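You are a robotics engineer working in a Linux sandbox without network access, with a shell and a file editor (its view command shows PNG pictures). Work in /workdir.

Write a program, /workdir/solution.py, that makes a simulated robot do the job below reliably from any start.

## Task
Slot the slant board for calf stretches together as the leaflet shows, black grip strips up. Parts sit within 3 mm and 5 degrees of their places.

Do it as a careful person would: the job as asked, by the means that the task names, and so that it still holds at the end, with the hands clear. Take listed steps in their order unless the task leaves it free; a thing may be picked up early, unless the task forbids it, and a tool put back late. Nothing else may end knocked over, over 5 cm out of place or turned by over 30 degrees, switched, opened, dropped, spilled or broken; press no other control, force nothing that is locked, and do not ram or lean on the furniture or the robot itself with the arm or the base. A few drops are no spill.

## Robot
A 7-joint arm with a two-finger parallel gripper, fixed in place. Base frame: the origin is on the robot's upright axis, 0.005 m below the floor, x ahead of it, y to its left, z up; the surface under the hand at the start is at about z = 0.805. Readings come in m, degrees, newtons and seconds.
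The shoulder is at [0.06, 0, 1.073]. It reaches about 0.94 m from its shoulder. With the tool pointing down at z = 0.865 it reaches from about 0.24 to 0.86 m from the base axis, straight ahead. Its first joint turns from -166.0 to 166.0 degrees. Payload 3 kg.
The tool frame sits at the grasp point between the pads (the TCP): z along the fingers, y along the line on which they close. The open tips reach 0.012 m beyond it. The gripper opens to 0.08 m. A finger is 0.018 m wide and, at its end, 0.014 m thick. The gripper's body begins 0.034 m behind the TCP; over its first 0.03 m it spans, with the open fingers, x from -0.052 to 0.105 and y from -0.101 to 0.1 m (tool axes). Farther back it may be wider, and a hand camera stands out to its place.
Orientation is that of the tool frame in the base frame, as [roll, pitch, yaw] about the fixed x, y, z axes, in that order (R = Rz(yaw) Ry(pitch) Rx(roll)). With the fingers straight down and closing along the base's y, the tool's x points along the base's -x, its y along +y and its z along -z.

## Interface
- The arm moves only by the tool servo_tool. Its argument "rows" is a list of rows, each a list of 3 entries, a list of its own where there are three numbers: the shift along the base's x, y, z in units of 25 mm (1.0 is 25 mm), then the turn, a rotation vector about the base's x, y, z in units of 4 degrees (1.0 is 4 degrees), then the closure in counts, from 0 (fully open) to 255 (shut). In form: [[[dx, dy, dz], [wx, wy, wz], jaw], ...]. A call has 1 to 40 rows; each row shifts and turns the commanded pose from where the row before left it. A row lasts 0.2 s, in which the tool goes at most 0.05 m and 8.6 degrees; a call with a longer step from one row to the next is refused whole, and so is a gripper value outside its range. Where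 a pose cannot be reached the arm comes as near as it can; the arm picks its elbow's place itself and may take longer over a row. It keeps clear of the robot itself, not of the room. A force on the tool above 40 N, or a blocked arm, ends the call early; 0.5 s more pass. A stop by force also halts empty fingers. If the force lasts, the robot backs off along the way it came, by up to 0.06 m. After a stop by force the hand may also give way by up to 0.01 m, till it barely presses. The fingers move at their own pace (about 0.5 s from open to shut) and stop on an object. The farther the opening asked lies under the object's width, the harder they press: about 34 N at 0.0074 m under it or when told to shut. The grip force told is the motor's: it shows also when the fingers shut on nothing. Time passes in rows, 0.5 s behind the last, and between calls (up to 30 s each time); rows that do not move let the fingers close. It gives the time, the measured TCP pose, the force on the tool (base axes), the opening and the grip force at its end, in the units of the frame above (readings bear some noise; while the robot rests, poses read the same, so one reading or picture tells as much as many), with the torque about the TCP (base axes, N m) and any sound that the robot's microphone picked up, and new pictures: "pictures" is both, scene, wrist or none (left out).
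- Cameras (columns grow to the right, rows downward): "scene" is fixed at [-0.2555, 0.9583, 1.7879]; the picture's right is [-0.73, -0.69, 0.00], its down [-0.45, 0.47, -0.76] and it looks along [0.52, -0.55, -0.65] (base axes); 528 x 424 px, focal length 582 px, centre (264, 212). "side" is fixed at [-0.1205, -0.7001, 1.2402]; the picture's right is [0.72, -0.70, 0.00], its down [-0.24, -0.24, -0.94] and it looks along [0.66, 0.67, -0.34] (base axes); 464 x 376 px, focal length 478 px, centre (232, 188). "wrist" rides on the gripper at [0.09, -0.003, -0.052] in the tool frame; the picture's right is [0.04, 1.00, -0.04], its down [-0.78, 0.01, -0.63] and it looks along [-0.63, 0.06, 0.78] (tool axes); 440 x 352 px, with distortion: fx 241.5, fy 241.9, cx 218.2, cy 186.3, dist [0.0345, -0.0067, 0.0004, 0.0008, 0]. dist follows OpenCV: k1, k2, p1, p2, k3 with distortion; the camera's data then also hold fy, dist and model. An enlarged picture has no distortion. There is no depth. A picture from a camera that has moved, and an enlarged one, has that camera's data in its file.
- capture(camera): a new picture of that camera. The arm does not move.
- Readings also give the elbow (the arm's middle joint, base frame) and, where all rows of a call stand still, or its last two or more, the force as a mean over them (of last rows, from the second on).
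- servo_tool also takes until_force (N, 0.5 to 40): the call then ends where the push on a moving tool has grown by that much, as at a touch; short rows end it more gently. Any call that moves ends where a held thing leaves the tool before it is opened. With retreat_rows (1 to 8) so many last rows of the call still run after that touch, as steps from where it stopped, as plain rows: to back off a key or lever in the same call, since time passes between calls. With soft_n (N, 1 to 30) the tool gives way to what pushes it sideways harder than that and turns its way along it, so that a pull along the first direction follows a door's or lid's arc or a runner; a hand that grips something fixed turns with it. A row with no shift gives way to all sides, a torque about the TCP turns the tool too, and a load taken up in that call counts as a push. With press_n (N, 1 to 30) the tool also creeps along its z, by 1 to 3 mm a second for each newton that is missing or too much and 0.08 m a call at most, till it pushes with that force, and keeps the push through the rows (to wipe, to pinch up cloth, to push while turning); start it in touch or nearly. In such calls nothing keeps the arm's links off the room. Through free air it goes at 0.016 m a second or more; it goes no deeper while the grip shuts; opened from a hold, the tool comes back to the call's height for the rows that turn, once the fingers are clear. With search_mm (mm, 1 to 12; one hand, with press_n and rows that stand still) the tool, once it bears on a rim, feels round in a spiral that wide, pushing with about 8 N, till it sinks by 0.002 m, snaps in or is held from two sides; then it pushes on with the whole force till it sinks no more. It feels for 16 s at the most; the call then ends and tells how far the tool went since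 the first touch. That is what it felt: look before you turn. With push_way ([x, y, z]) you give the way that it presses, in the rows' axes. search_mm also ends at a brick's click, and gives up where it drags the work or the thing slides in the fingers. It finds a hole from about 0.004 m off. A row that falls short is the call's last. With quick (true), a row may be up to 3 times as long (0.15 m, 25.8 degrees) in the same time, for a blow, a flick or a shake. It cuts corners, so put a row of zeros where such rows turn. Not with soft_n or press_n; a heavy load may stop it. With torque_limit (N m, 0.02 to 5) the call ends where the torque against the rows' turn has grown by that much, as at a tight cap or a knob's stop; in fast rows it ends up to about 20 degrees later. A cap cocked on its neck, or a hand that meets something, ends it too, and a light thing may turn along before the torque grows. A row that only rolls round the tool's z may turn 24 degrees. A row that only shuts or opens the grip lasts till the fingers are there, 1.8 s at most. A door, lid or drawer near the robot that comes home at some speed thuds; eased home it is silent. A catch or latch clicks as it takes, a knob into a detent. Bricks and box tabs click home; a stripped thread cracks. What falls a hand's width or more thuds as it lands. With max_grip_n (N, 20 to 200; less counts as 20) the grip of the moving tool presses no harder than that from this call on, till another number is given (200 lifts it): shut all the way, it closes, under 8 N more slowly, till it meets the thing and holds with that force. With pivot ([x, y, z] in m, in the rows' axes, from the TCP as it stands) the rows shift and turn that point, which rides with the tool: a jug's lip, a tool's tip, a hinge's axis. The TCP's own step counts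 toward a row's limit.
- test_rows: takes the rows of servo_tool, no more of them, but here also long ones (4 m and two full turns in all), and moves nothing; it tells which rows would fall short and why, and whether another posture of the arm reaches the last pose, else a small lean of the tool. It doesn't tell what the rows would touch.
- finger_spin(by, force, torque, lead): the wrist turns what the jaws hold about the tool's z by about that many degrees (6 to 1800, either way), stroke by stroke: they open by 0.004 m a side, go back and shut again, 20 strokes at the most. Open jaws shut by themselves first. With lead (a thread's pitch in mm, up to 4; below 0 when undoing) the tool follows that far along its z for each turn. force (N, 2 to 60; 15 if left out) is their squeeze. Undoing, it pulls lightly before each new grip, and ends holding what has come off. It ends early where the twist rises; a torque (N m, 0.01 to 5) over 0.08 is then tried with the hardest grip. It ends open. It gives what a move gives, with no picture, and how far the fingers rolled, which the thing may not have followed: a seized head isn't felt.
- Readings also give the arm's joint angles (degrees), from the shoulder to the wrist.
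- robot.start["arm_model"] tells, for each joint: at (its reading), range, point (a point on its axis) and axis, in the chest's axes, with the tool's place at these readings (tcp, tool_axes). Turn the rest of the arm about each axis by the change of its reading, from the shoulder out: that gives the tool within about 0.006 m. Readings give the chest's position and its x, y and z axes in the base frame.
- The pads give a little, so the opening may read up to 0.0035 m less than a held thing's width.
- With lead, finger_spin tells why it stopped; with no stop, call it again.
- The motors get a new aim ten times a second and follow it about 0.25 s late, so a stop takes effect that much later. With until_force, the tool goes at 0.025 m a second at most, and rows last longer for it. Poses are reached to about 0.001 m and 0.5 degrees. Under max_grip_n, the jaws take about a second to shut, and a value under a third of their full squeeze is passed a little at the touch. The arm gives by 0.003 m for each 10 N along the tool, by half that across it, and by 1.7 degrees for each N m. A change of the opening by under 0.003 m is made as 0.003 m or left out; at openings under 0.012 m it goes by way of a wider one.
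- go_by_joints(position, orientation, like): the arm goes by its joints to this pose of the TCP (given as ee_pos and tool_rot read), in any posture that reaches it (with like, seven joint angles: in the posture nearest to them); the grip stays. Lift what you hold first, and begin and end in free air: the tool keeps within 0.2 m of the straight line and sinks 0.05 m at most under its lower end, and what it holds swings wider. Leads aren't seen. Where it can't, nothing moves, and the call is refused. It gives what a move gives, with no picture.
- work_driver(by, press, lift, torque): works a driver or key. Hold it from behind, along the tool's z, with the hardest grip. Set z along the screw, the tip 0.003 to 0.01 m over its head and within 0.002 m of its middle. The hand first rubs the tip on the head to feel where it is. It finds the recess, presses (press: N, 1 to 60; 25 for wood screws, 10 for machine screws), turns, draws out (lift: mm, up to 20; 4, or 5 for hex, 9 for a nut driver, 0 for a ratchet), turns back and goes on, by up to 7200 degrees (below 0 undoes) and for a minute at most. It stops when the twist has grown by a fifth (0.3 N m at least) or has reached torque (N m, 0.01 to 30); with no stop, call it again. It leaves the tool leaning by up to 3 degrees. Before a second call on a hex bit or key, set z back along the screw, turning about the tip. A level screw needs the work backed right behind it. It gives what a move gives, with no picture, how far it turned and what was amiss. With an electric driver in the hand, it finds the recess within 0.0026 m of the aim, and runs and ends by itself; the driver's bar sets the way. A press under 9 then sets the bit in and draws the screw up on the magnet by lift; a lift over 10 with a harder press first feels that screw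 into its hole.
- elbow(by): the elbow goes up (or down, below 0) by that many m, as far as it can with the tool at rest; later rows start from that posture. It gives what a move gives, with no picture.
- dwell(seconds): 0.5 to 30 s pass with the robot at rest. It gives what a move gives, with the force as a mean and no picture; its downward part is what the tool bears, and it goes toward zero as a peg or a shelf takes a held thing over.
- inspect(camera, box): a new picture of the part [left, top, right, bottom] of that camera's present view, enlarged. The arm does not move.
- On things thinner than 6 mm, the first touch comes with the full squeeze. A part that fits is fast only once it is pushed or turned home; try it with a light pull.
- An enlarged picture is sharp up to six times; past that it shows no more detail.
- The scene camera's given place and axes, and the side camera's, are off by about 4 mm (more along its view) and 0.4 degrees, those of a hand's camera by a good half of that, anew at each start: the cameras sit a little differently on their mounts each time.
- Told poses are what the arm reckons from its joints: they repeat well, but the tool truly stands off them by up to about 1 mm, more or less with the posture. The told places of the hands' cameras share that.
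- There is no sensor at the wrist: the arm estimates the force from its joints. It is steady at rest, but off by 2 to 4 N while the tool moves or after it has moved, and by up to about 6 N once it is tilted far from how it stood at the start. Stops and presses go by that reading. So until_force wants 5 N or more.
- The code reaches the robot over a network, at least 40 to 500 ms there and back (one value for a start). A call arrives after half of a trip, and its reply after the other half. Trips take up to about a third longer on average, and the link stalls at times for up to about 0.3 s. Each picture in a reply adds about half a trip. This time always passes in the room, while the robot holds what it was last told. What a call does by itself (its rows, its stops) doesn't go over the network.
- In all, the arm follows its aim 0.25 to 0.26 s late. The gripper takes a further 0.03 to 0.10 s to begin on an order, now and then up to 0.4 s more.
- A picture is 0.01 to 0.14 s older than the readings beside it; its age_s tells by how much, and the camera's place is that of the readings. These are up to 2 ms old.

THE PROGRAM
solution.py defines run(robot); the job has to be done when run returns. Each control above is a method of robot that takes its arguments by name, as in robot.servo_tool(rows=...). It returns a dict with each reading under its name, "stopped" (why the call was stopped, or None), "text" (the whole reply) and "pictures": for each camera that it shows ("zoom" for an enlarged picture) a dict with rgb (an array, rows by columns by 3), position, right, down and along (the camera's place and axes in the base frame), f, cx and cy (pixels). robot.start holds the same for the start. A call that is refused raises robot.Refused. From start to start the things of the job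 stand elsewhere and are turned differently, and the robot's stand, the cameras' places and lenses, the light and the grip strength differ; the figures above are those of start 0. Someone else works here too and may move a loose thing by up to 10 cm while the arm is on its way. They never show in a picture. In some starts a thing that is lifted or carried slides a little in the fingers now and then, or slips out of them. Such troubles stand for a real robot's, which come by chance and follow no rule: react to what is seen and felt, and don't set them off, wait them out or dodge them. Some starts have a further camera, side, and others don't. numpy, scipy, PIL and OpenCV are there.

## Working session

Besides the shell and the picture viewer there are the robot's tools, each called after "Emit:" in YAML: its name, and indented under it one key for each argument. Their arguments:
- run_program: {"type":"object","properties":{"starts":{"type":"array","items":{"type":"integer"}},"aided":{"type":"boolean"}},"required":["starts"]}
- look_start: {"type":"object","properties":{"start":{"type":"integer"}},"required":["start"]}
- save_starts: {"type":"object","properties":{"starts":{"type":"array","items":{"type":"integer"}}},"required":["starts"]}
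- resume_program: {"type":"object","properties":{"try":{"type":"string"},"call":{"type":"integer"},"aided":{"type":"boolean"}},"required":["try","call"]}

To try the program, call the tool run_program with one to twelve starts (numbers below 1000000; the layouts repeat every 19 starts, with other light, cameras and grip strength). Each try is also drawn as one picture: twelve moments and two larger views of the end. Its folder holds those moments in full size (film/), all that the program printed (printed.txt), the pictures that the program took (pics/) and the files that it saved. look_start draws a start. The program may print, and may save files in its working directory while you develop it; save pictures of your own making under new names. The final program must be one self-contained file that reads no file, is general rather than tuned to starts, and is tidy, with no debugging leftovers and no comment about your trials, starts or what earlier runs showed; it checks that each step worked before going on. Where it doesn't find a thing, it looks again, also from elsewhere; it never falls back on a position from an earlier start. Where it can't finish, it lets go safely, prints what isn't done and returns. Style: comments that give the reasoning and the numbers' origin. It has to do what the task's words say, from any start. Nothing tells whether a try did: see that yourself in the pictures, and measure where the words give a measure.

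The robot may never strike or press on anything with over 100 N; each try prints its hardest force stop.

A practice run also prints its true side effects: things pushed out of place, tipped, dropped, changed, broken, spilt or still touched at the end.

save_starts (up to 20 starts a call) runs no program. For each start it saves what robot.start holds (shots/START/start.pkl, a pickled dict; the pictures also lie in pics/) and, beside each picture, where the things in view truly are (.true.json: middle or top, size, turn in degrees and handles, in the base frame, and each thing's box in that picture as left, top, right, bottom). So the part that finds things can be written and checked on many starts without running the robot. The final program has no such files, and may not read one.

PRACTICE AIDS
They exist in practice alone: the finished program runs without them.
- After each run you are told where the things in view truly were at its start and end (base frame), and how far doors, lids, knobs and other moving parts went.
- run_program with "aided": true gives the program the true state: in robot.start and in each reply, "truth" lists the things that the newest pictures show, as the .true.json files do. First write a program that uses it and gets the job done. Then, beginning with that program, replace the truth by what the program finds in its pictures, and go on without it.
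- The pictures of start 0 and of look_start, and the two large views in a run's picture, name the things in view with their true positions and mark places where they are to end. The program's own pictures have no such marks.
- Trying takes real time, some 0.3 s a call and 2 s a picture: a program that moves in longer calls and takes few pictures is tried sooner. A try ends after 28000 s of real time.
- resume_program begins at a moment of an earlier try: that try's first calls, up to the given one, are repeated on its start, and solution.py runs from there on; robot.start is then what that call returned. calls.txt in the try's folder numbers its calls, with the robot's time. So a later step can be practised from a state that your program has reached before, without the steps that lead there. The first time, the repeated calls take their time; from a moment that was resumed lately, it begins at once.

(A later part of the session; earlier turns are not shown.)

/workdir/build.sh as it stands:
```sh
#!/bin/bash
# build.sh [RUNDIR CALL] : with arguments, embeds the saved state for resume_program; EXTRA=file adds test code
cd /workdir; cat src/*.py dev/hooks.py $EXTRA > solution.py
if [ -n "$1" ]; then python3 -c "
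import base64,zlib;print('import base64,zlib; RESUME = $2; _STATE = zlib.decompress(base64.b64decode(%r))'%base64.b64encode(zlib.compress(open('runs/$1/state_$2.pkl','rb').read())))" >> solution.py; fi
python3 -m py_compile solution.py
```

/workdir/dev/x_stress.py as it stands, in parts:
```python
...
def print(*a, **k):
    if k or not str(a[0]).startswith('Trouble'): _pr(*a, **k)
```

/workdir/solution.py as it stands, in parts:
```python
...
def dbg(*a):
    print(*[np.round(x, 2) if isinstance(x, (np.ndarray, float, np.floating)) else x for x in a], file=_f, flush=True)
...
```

Emit:
run_program:
  starts: [1,5,8,11]
  aided: true

```text
start 1: the program crashed; ended at 2 s after 4 calls; force stops 0; side effects: none; picture: runs/048_start1/film.png
truly, at the start (base frame, m): base plate middle [0.547, 0.068, 0.819], turned -98.0 degrees; low cross rib middle [0.528, -0.159, 0.85], turned 87.0 degrees; tall cross rib middle [0.527, -0.228, 0.871], turned 89.0 degrees; wedge side middle [0.702, 0.02, 0.888], turned 88.0 degrees; wedge side middle [0.777, 0.017, 0.888], turned 88.0 degrees; heel bar middle [0.499, -0.297, 0.835], turned 113.0 degrees; tread slat middle [0.499, 0.584, 0.822], turned -48.0 degrees; tread slat middle [0.526, 0.445, 0.825], turned 100.0 degrees; tread slat middle [0.505, 0.372, 0.825], turned 97.0 degrees; tread slat middle [0.511, 0.308, 0.825], turned 90.0 degrees; tread slat middle [0.493, -0.431, 0.823], turned 121.0 degrees; rib board middle [0.527, -0.266, 0.82], turned -91.0 degrees; add key middle [0.698, -0.297, 0.867], slid to -0.0 (shut 0.0, open 0.002); start key middle [0.697, -0.337, 0.867], slid to -0.0 (shut 0.0, open 0.002); hold timer middle [0.691, -0.337, 0.837], turned -91.0 degrees; clear key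 middle [0.697, -0.377, 0.867], slid to -0.0 (shut 0.0, open 0.002)
truly, at the end (base frame, m): base plate middle [0.547, 0.068, 0.819], turned -98.0 degrees; low cross rib middle [0.528, -0.159, 0.85], turned 87.0 degrees; tall cross rib middle [0.527, -0.228, 0.871], turned 89.0 degrees; wedge side middle [0.702, 0.02, 0.888], turned 88.0 degrees; wedge side middle [0.777, 0.017, 0.888], turned 88.0 degrees; heel bar middle [0.499, -0.297, 0.835], turned 113.0 degrees; tread slat middle [0.499, 0.584, 0.822], turned -48.0 degrees; tread slat middle [0.526, 0.445, 0.825], turned 100.0 degrees; tread slat middle [0.505, 0.372, 0.825], turned 97.0 degrees; tread slat middle [0.511, 0.308, 0.825], turned 90.0 degrees; tread slat middle [0.493, -0.431, 0.823], turned 121.0 degrees; rib board middle [0.527, -0.266, 0.82], turned -91.0 degrees; add key middle [0.698, -0.297, 0.867], slid to -0.0 (shut 0.0, open 0.002); start key middle [0.697, -0.337, 0.867], slid to -0.0 (shut 0.0, open 0.002); hold timer middle [0.691, -0.337, 0.837], turned -91.0 degrees; clear key middle [0.697, -0.377, 0.867], slid to -0.0 (shut 0.0, open 0.002)
truly, parts that move: add key slides from 0 (shut) to 2 (open) mm: -0 at the start, -0 to -0 on the way, -0 at the end; start key slides from 0 (shut) to 2 (open) mm: -0 at the start, -0 to -0 on the way, -0 at the end; clear key slides from 0 (shut) to 2 (open) mm: -0 at the start, -0 to -0 on the way, -0 at the end
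Traceback (most recent call last):
  File "solution.py", line 4, in run
    raise RuntimeError("leaflet check only")
RuntimeError: leaflet check only

start 5: the program crashed; ended at 1 s after 4 calls; force stops 0; side effects: none; picture: runs/048_start5/film.png
truly, at the start (base frame, m): base plate middle [0.525, 0.199, 0.804], turned -85.0 degrees; low cross rib middle [0.531, -0.013, 0.834], turned 93.0 degrees; tall cross rib middle [0.534, -0.079, 0.854], turned 93.0 degrees; wedge side middle [0.685, 0.203, 0.871], turned 100.0 degrees; wedge side middle [0.755, 0.215, 0.871], turned 100.0 degrees; heel bar middle [0.546, -0.125, 0.82], turned 104.0 degrees; tread slat middle [0.473, 0.66, 0.808], turned 41.0 degrees; tread slat middle [0.47, 0.537, 0.811], turned 88.0 degrees; tread slat middle [0.49, 0.48, 0.811], turned 89.0 degrees; tread slat middle [0.474, 0.424, 0.811], turned 92.0 degrees; tread slat middle [0.556, -0.234, 0.811], turned -120.0 degrees; tread board middle [0.49, 0.51, 0.798], turned -91.0 degrees
truly, at the end (base frame, m): base plate middle [0.525, 0.199, 0.804], turned -85.0 degrees; low cross rib middle [0.531, -0.013, 0.834], turned 93.0 degrees; tall cross rib middle [0.534, -0.079, 0.854], turned 93.0 degrees; wedge side middle [0.685, 0.203, 0.871], turned 100.0 degrees; wedge side middle [0.755, 0.215, 0.871], turned 100.0 degrees; heel bar middle [0.546, -0.125, 0.82], turned 104.0 degrees; tread slat middle [0.473, 0.66, 0.808], turned 41.0 degrees; tread slat middle [0.47, 0.537, 0.811], turned 88.0 degrees; tread slat middle [0.49, 0.48, 0.811], turned 89.0 degrees; tread slat middle [0.474, 0.424, 0.811], turned 92.0 degrees; tread slat middle [0.556, -0.234, 0.811], turned -120.0 degrees; tread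 board middle [0.49, 0.51, 0.798], turned -91.0 degrees
Traceback (most recent call last):
  File "solution.py", line 4, in run
    raise RuntimeError("leaflet check only")
RuntimeError: leaflet check only

start 8: the program crashed; ended at 1 s after 4 calls; force stops 0; side effects: none; picture: runs/048_start8/film.png
truly, at the start (base frame, m): base plate middle [0.357, 0.325, 0.805], turned -52.0 degrees; low cross rib middle [0.478, 0.151, 0.834], turned 135.0 degrees; tall cross rib middle [0.523, 0.106, 0.853], turned 136.0 degrees; wedge side middle [0.477, 0.434, 0.869], turned 130.0 degrees; wedge side middle [0.53, 0.478, 0.869], turned 130.0 degrees; heel bar middle [0.56, 0.052, 0.82], turned 116.0 degrees; tread slat middle [0.012, 0.73, 0.804], turned -65.0 degrees; tread slat middle [0.104, 0.556, 0.811], turned -46.0 degrees; tread slat middle [0.141, 0.508, 0.811], turned 126.0 degrees; tread slat middle [0.178, 0.463, 0.811], turned 130.0 degrees; tread slat middle [0.595, -0.037, 0.811], turned 134.0 degrees; tread board middle [0.128, 0.551, 0.8], turned -49.0 degrees
truly, at the end (base frame, m): base plate middle [0.357, 0.325, 0.805], turned -52.0 degrees; low cross rib middle [0.478, 0.151, 0.834], turned 135.0 degrees; tall cross rib middle [0.523, 0.106, 0.853], turned 136.0 degrees; wedge side middle [0.477, 0.434, 0.869], turned 130.0 degrees; wedge side middle [0.53, 0.478, 0.869], turned 130.0 degrees; heel bar middle [0.56, 0.052, 0.82], turned 116.0 degrees; tread slat middle [0.012, 0.73, 0.804], turned -65.0 degrees; tread slat middle [0.104, 0.556, 0.811], turned -46.0 degrees; tread slat middle [0.141, 0.508, 0.811], turned 126.0 degrees; tread slat middle [0.178, 0.463, 0.811], turned 130.0 degrees; tread slat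 middle [0.595, -0.037, 0.811], turned 134.0 degrees; tread board middle [0.128, 0.551, 0.8], turned -49.0 degrees
Traceback (most recent call last):
  File "solution.py", line 4, in run
    raise RuntimeError("leaflet check only")
RuntimeError: leaflet check only

start 11: the program crashed; ended at 1 s after 4 calls; force stops 0; side effects: none; picture: runs/048_start11/film.png
truly, at the start (base frame, m): base plate middle [0.381, 0.291, 0.809], turned 127.0 degrees; low cross rib middle [0.52, 0.14, 0.837], turned 137.0 degrees; tall cross rib middle [0.567, 0.096, 0.857], turned 137.0 degrees; wedge side middle [0.525, 0.383, 0.873], turned 133.0 degrees; wedge side middle [0.575, 0.431, 0.873], turned 133.0 degrees; heel bar middle [0.639, 0.05, 0.823], turned -38.0 degrees; tread slat middle [0.072, 0.599, 0.815], turned 102.0 degrees; tread slat middle [0.164, 0.559, 0.815], turned 137.0 degrees; tread slat middle [0.195, 0.511, 0.815], turned 136.0 degrees; tread slat middle [0.247, 0.477, 0.815], turned 128.0 degrees; tread slat middle [0.762, -0.092, 0.807], turned -41.0 degrees; tread board middle [0.176, 0.545, 0.803], turned -44.0 degrees; wedge board middle [0.55, 0.407, 0.811], turned -47.0 degrees
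truly, at the end (base frame, m): base plate middle [0.381, 0.291, 0.809], turned 127.0 degrees; low cross rib middle [0.52, 0.14, 0.837], turned 137.0 degrees; tall cross rib middle [0.567, 0.096, 0.857], turned 137.0 degrees; wedge side middle [0.525, 0.383, 0.873], turned 133.0 degrees; wedge side middle [0.575, 0.431, 0.873], turned 133.0 degrees; heel bar middle [0.639, 0.05, 0.823], turned -38.0 degrees; tread slat middle [0.072, 0.599, 0.815], turned 102.0 degrees; tread slat middle [0.164, 0.559, 0.815], turned 137.0 degrees; tread slat middle [0.195, 0.511, 0.815], turned 136.0 degrees; tread slat middle [0.247, 0.477, 0.815], turned 128.0 degrees; tread slat middle [0.762, -0.092, 0.807], turned -41.0 degrees; tread board middle [0.176, 0.545, 0.803], turned -44.0 degrees; wedge board middle [0.55, 0.407, 0.811], turned -47.0 degrees
Traceback (most recent call last):
  File "solution.py", line 4, in run
    raise RuntimeError("leaflet check only")
RuntimeError: leaflet check only
```

```bash
cd /workdir; ./build.sh; python3 - <<'EOF'
from PIL import Image
import glob
m=Image.new('RGB',(1500,1200))
for k,s in enumerate((1,5,8,11)):
    fs=sorted(glob.glob(f'/workdir/runs/048_start{s}/pics/*zoom*.png')); print(fs)
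    m.paste(Image.open(fs[k]).convert('RGB').resize((750,600),Image.LANCZOS),(k%2*750,k//2*600))
m.save('pics/a.png')
EOF
```

```text
['/workdir/runs/048_start1/pics/001_zoom.png', '/workdir/runs/048_start1/pics/002_zoom.png', '/workdir/runs/048_start1/pics/003_zoom.png', '/workdir/runs/048_start1/pics/004_zoom.png']
['/workdir/runs/048_start5/pics/001_zoom.png', '/workdir/runs/048_start5/pics/002_zoom.png', '/workdir/runs/048_start5/pics/003_zoom.png', '/workdir/runs/048_start5/pics/004_zoom.png']
['/workdir/runs/048_start8/pics/001_zoom.png', '/workdir/runs/048_start8/pics/002_zoom.png', '/workdir/runs/048_start8/pics/003_zoom.png', '/workdir/runs/048_start8/pics/004_zoom.png']
['/workdir/runs/048_start11/pics/001_zoom.png', '/workdir/runs/048_start11/pics/002_zoom.png', '/workdir/runs/048_start11/pics/003_zoom.png', '/workdir/runs/048_start11/pics/004_zoom.png']
```

View /workdir/pics/a.png

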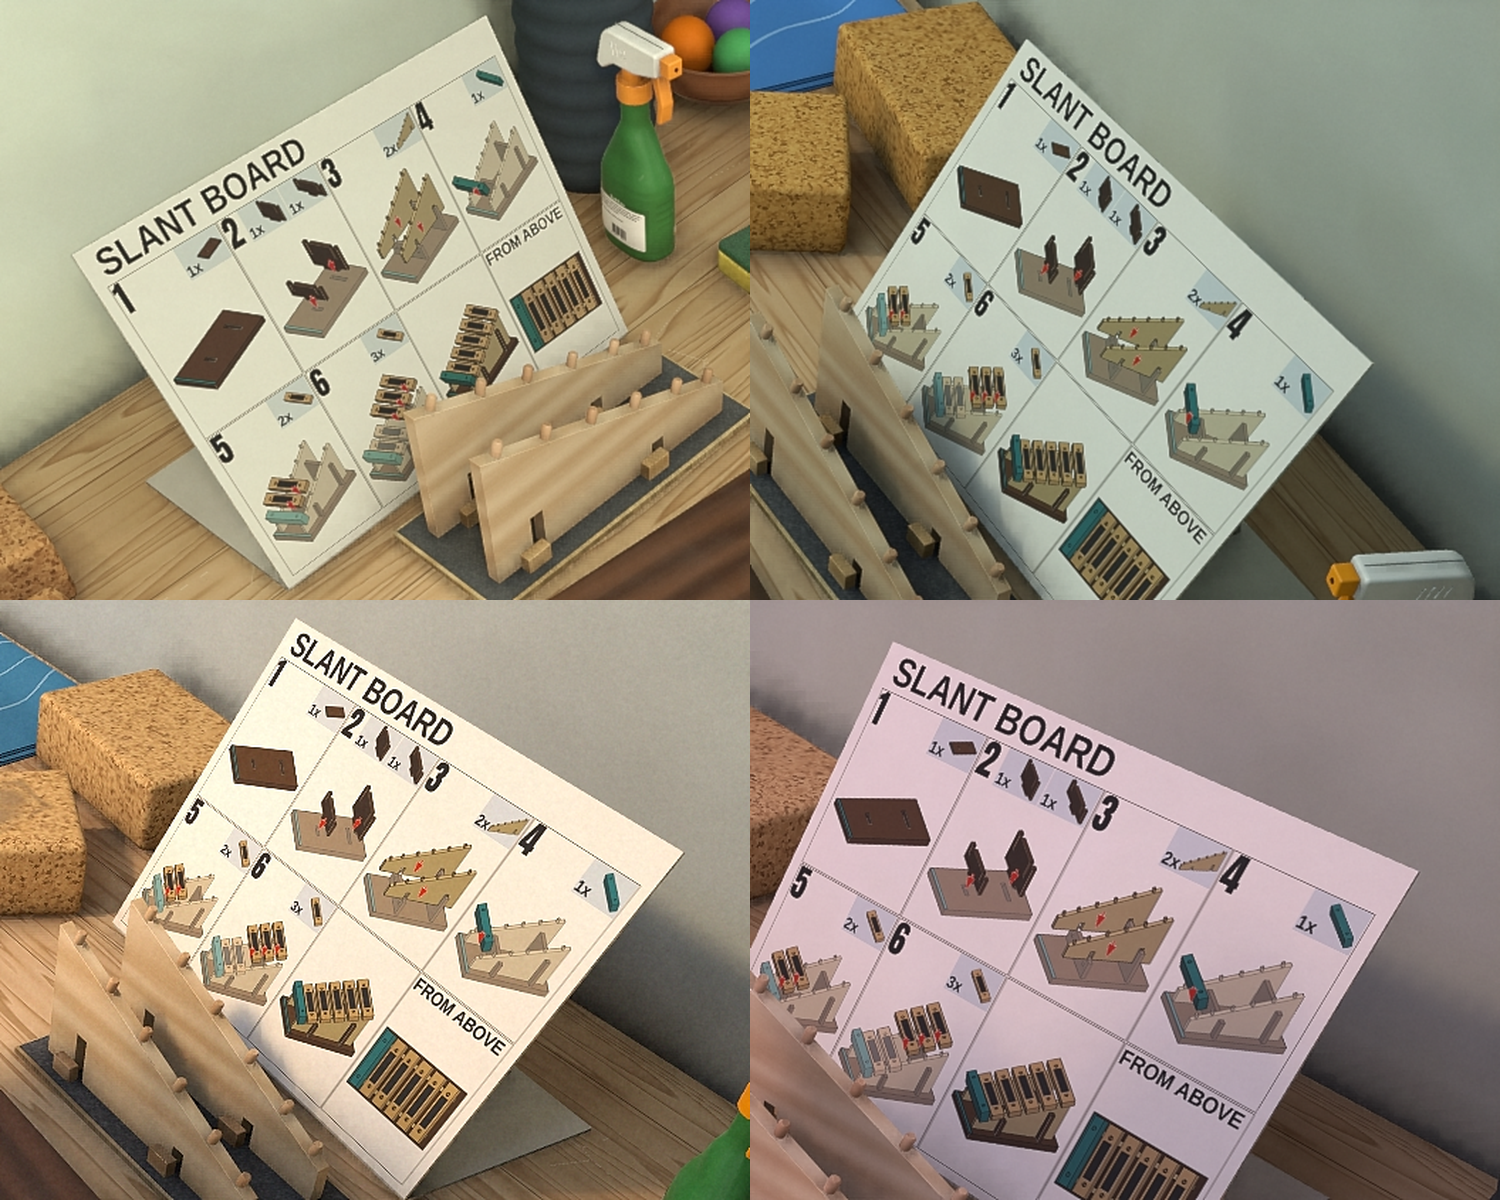

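```bash
cd /workdir; cp -r src dev/src_v9; cat > final.sh <<'EOF'
#!/bin/bash
# The finished program: src without the one-line trace statements.
cd /workdir; cat src/*.py | grep -v '^\s*dbg(' > solution.py; python3 -m py_compile solution.py
EOF
chmod +x final.sh; for f in src/*.py; do grep -v '^\s*dbg(' $f | awk -v f=$f 'length>100 {print substr(f,5,2)": "$0}'; done; python3 -m pyflakes --version; python3 -m pycodestyle --version
```

```text
20:     return np.where(rate < 0, crossing, -np.inf).max(-1), np.where(rate > 0, crossing, np.inf).min(-1)
20:         steps = np.linspace(0, 1, int(norm(triangle - np.roll(triangle, 1, 0), axis=1).max() / spacing) + 2)
20:     return np.concatenate([skin_points(block, np.interp(block[:, 2].max(), (-105, -40, -7), (20, 8, 4.5)))
30:         return carry(self.stretched(), np.r_[thinned(self.shape.edges, count)[:, :3], self.shape.corners])
30:             rgb = cv2.resize(self.rgb, None, fx=1 / shrink, fy=1 / shrink, interpolation=cv2.INTER_AREA)
30:         column, row = (np.clip((ray * self.focal + centre + 0.5) / shrink, 0, size - 1).astype(np.int32)
30:                        for ray, centre, size in zip((x, y), self.centre.tolist(), clear.shape[::-1]))
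30:         return np.rint(np.arctan2(y, x) * (self.DIRECTIONS / np.pi)).astype(np.int32) % self.DIRECTIONS
30:         local = (inv(view.pose) @ (view.tool if part.held else np.eye(4)) @ frames).astype(np.float32)
30:         shows = clear & ((eyes @ face_a.T > dot(points, face_a)) | (eyes @ face_b.T > dot(points, face_b)))
30:         sums, counts = (values.reshape(len(frames), 2, -1).sum(2) for values in (near * shows, shows))
35:     for k in np.argsort(-colour * norm(np.log((left + 15) / (right + 15)), axis=1) * norm(ends - starts, axis=1))[:120]:
35:         if points[:, 2].max() > table + 9 and all(depth_in(points, other.solids()).min() < -5 for other in known):
35:                 frames += [line @ (shift(slide) @ back) for slide in np.arange(3 - play / 2, play / 2, 6)]
35:         alike = (norm(middles - middles[k], axis=1) < 14) & (abs(rough[:, :, 0] @ rough[k, :, 0]) > 0.99)
35:             guess.score = np.sqrt(judge(guess, near, known) * likeness(guess, guess.pose[None], views)[0])
35:         colour = np.median(np.concatenate([plan[ring & mask] for plan, mask in zip(plans, seen)]), 0)
35:         odd = [norm((cv2.blur(plan, (3, 3)) - colour) / (0.6, 0.11, 0.16), axis=2) > 1 for plan in plans]
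35:             cv2.fillConvexPoly(top, cv2.convexHull(np.argwhere(self.room.T > 10).astype(np.int32)), 1)
35:         return (self.below(points, self.clutter) * ramp(points[..., 2] - self.table, 250, 50)).mean(-1)
40:             rows = [[((b - a)[:3, 3] / 25).tolist(), (untwist(b @ inv(a))[3:] / 4).tolist(), self.jaw]
40:         return wrist, np.degrees(np.arccos(forearm @ fingers)), wrap(bearing(-link @ frame[:3, :3]) - 45) + 45
40:         return [frame] + [self.drawn_in(shift(z=rise) @ frame, min(2 + rise / 4, 15)) for rise in rises]
40:         up, down = ([self.polar(frame) for frame in self.way_up(end, height)] for end in (self.aim, goal))
40:         self.send([shift(*carry(turn(-45 * row * axis), size * side)) @ between(self.aim, goal, share)
45:         self.gates = part.scale * np.array([85, 46, 43.5, 41.5, 23] if self.is_wedge else [PEG_LENGTH])
45:             self.tilt, self.stop = entry_tilt(below, part.scale, -carry(grip.frame, FINGERTIP)[:, 2].min())
45:         lead = self.is_wedge * np.interp(height / self.scale, (0, 21, 25, 39, 42), (0, 0.5, 0.5, -0.3, -1.3))
45:         return max((carry(tool @ inv(self.grip.frame), self.mates) - carry(self.seat, self.mates)) @ self.up)
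45:             touch, width = PAD[(near < near.min() + 5) & (far > far.max() - 5)], far.max() - near.min()
50:         return 20 + max([self.table + 175] + [part.corners()[:, 2].max() for part in self.others(self.held)])
50:                          for name, picture in arm.robot.start["pictures"].items() if name != "wrist"]
50:         for seen in best(plate, np.array([shift(*move) @ plate.pose for move in moves]), [view], 60):
50:         views = self.pictures_of(carry(desk, [(x, y, 0) for x, y in spots] + next(self.offsets)), 470)
50:         models = [Part(name, np.eye(4), self.scale) for name in ("tall rib", "heel bar", "low rib", "slat", "wedge")]
50:             for guess in filter(self.lacks, find(part, rough, views, self.others(), self.lacks(part) + 2)):
50:                     guess.pose = guess.pose @ shift(z=-BARS["heel bar"][2] * self.scale) @ turn(180 * X)
50:                 fit([whole], [view], 1e-4, self.loose + [held], (4, 2.5, 1.5, 1), [2, 2, 5, 0.1, 0.1, 0.2])
50:             scores, least = likeness(held, twists(slips) @ held.pose, views), max(seen.score + 0.08, GONE)
50:             fit([seen], views, [1, 1, 0.7, 0.5, 0.3, 1], self.others(part), reaches=(2, 1.2, 0.8, 0.6))
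50:         rough = best(plate, rough[norm(middles_of(plate, rough) - plate.middle(), axis=1) < 200], views, 2000)
55:                 and self.arm.reaches(tool) and not any(close(tool, other, 60, 25) for other in self.barred)):
55:                 if (all(self.hand_fits(tool @ shift(z=-back), opening, others) for back in (0, 15, 30, APPROACH))
55:             cost += max(tilt_of(tool) - 45, 0) / 10 + 10 * self.scene.desk.risk(carry(tool, HAND_SKETCH))
55:             tilts = np.degrees(np.arccos(np.clip(-grips[0].frame[:3, 2] @ np.c_[part.pose[2, :3], up], -1, 1)))
55:                 options.append((self.cost(part, grips[0]) + 10 * left + tilts @ tilts / 2000, grips, up))
55:             for grip in sorted(grips, key=lambda grip: self.cost(part, grip)) if self.failed else grips:
55:                         and (carry(placed @ grip.frame, own)[:, 2] > np.where(own[:, 2] > -37, 0, 8)).all()):
55:                     opening = self.arm.spare_reach(part.pose @ grip.frame) > 0 and self.opening_for(part, grip, obstacles)
55:         return any(self.moves(part, obstacles, left - 1)) if left else self.fitting_move(part, obstacles)
55:             room = desk.below(outline, desk.room).min(1).clip(max=20 + model.corners()[:, 2].max() / 6)
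55:             worth -= 30 * sum(norm((desk.spots - spot)[:, :2], axis=1) < 50 for spot in self.used_spots)
55:                 if (all(depth_in(placed.outline(), other.solids()).max() < -12 for other in obstacles)
55:                         and self.opening_for(placed, grip, obstacles) and self.can_go_on(placed, obstacles)):
55:             for grip, opening, up in itertools.islice(self.moves(part, scene.others(), most_turns), 8):
55:                 room, gap = desk.below(outline + step, desk.room), -depth_in(outline + step, solids).max()
55:                 if (inland > 0).mean() > 0.9 and length > 20 and (length <= 40 or (room[front] > 0).mean() > 0.8):
55:                     worth -= 20 * sum(norm(part.middle() + step - spot) < 25 for spot in self.used_spots)
55:         ways = [(middle - (BARS[part.name][0] * part.scale + 20) * way, [bearing(way)]) for way in ends]
55:                          key=lambda option: sum(norm((option[1][0] - tip)[:2]) < 20 for tip in self.touched))
55:                 stages = [part.at(shift(*share * step) @ part.pose) for share in (1, 0.75, 0.5, 0.25)]
55:         free = [part for part in scene.loose if not any(lies_over(other, part) for other in scene.loose)]
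60:                 if close(part.pose, scene.plate.pose @ place, 20, 35) and self.presses[len(scene.built)] < 4:
60:             views = scene.close_views((tool[:3, 3] + part.middle()) / 2, arm.polar(tool)[3], around.reshape(-1, 3))
60:         if not (close(grip.frame, self.move.grip.frame, 3, 3) or self.planner.opening_for(spot, grip, scene.others())):
60:         for radius, force in zip((1.8, 2.2, 2.2, 2.6, 2.6, 3.5, 3.5, 3), (7, 7, 7, 8, 9, 9, 11, 11)):
60:                 if entry.height(arm.aim) > gate + 5 and arm.move(entry.tool(gate + 1), 15, until_force=force):
60:             gates = np.r_[height - 2, height - 4.5, height - 7, entry.gates[entry.gates < height - 8]]
60:             views = scene.close_views(some[1].middle(), 0, np.concatenate([bar.corners() for bar in bars]))
60:         print("Not done: all parts were put in, but the last look did not show every bar on its seat.")
python3.13: No module named pyflakes
python3.13: No module named pycodestyle
```

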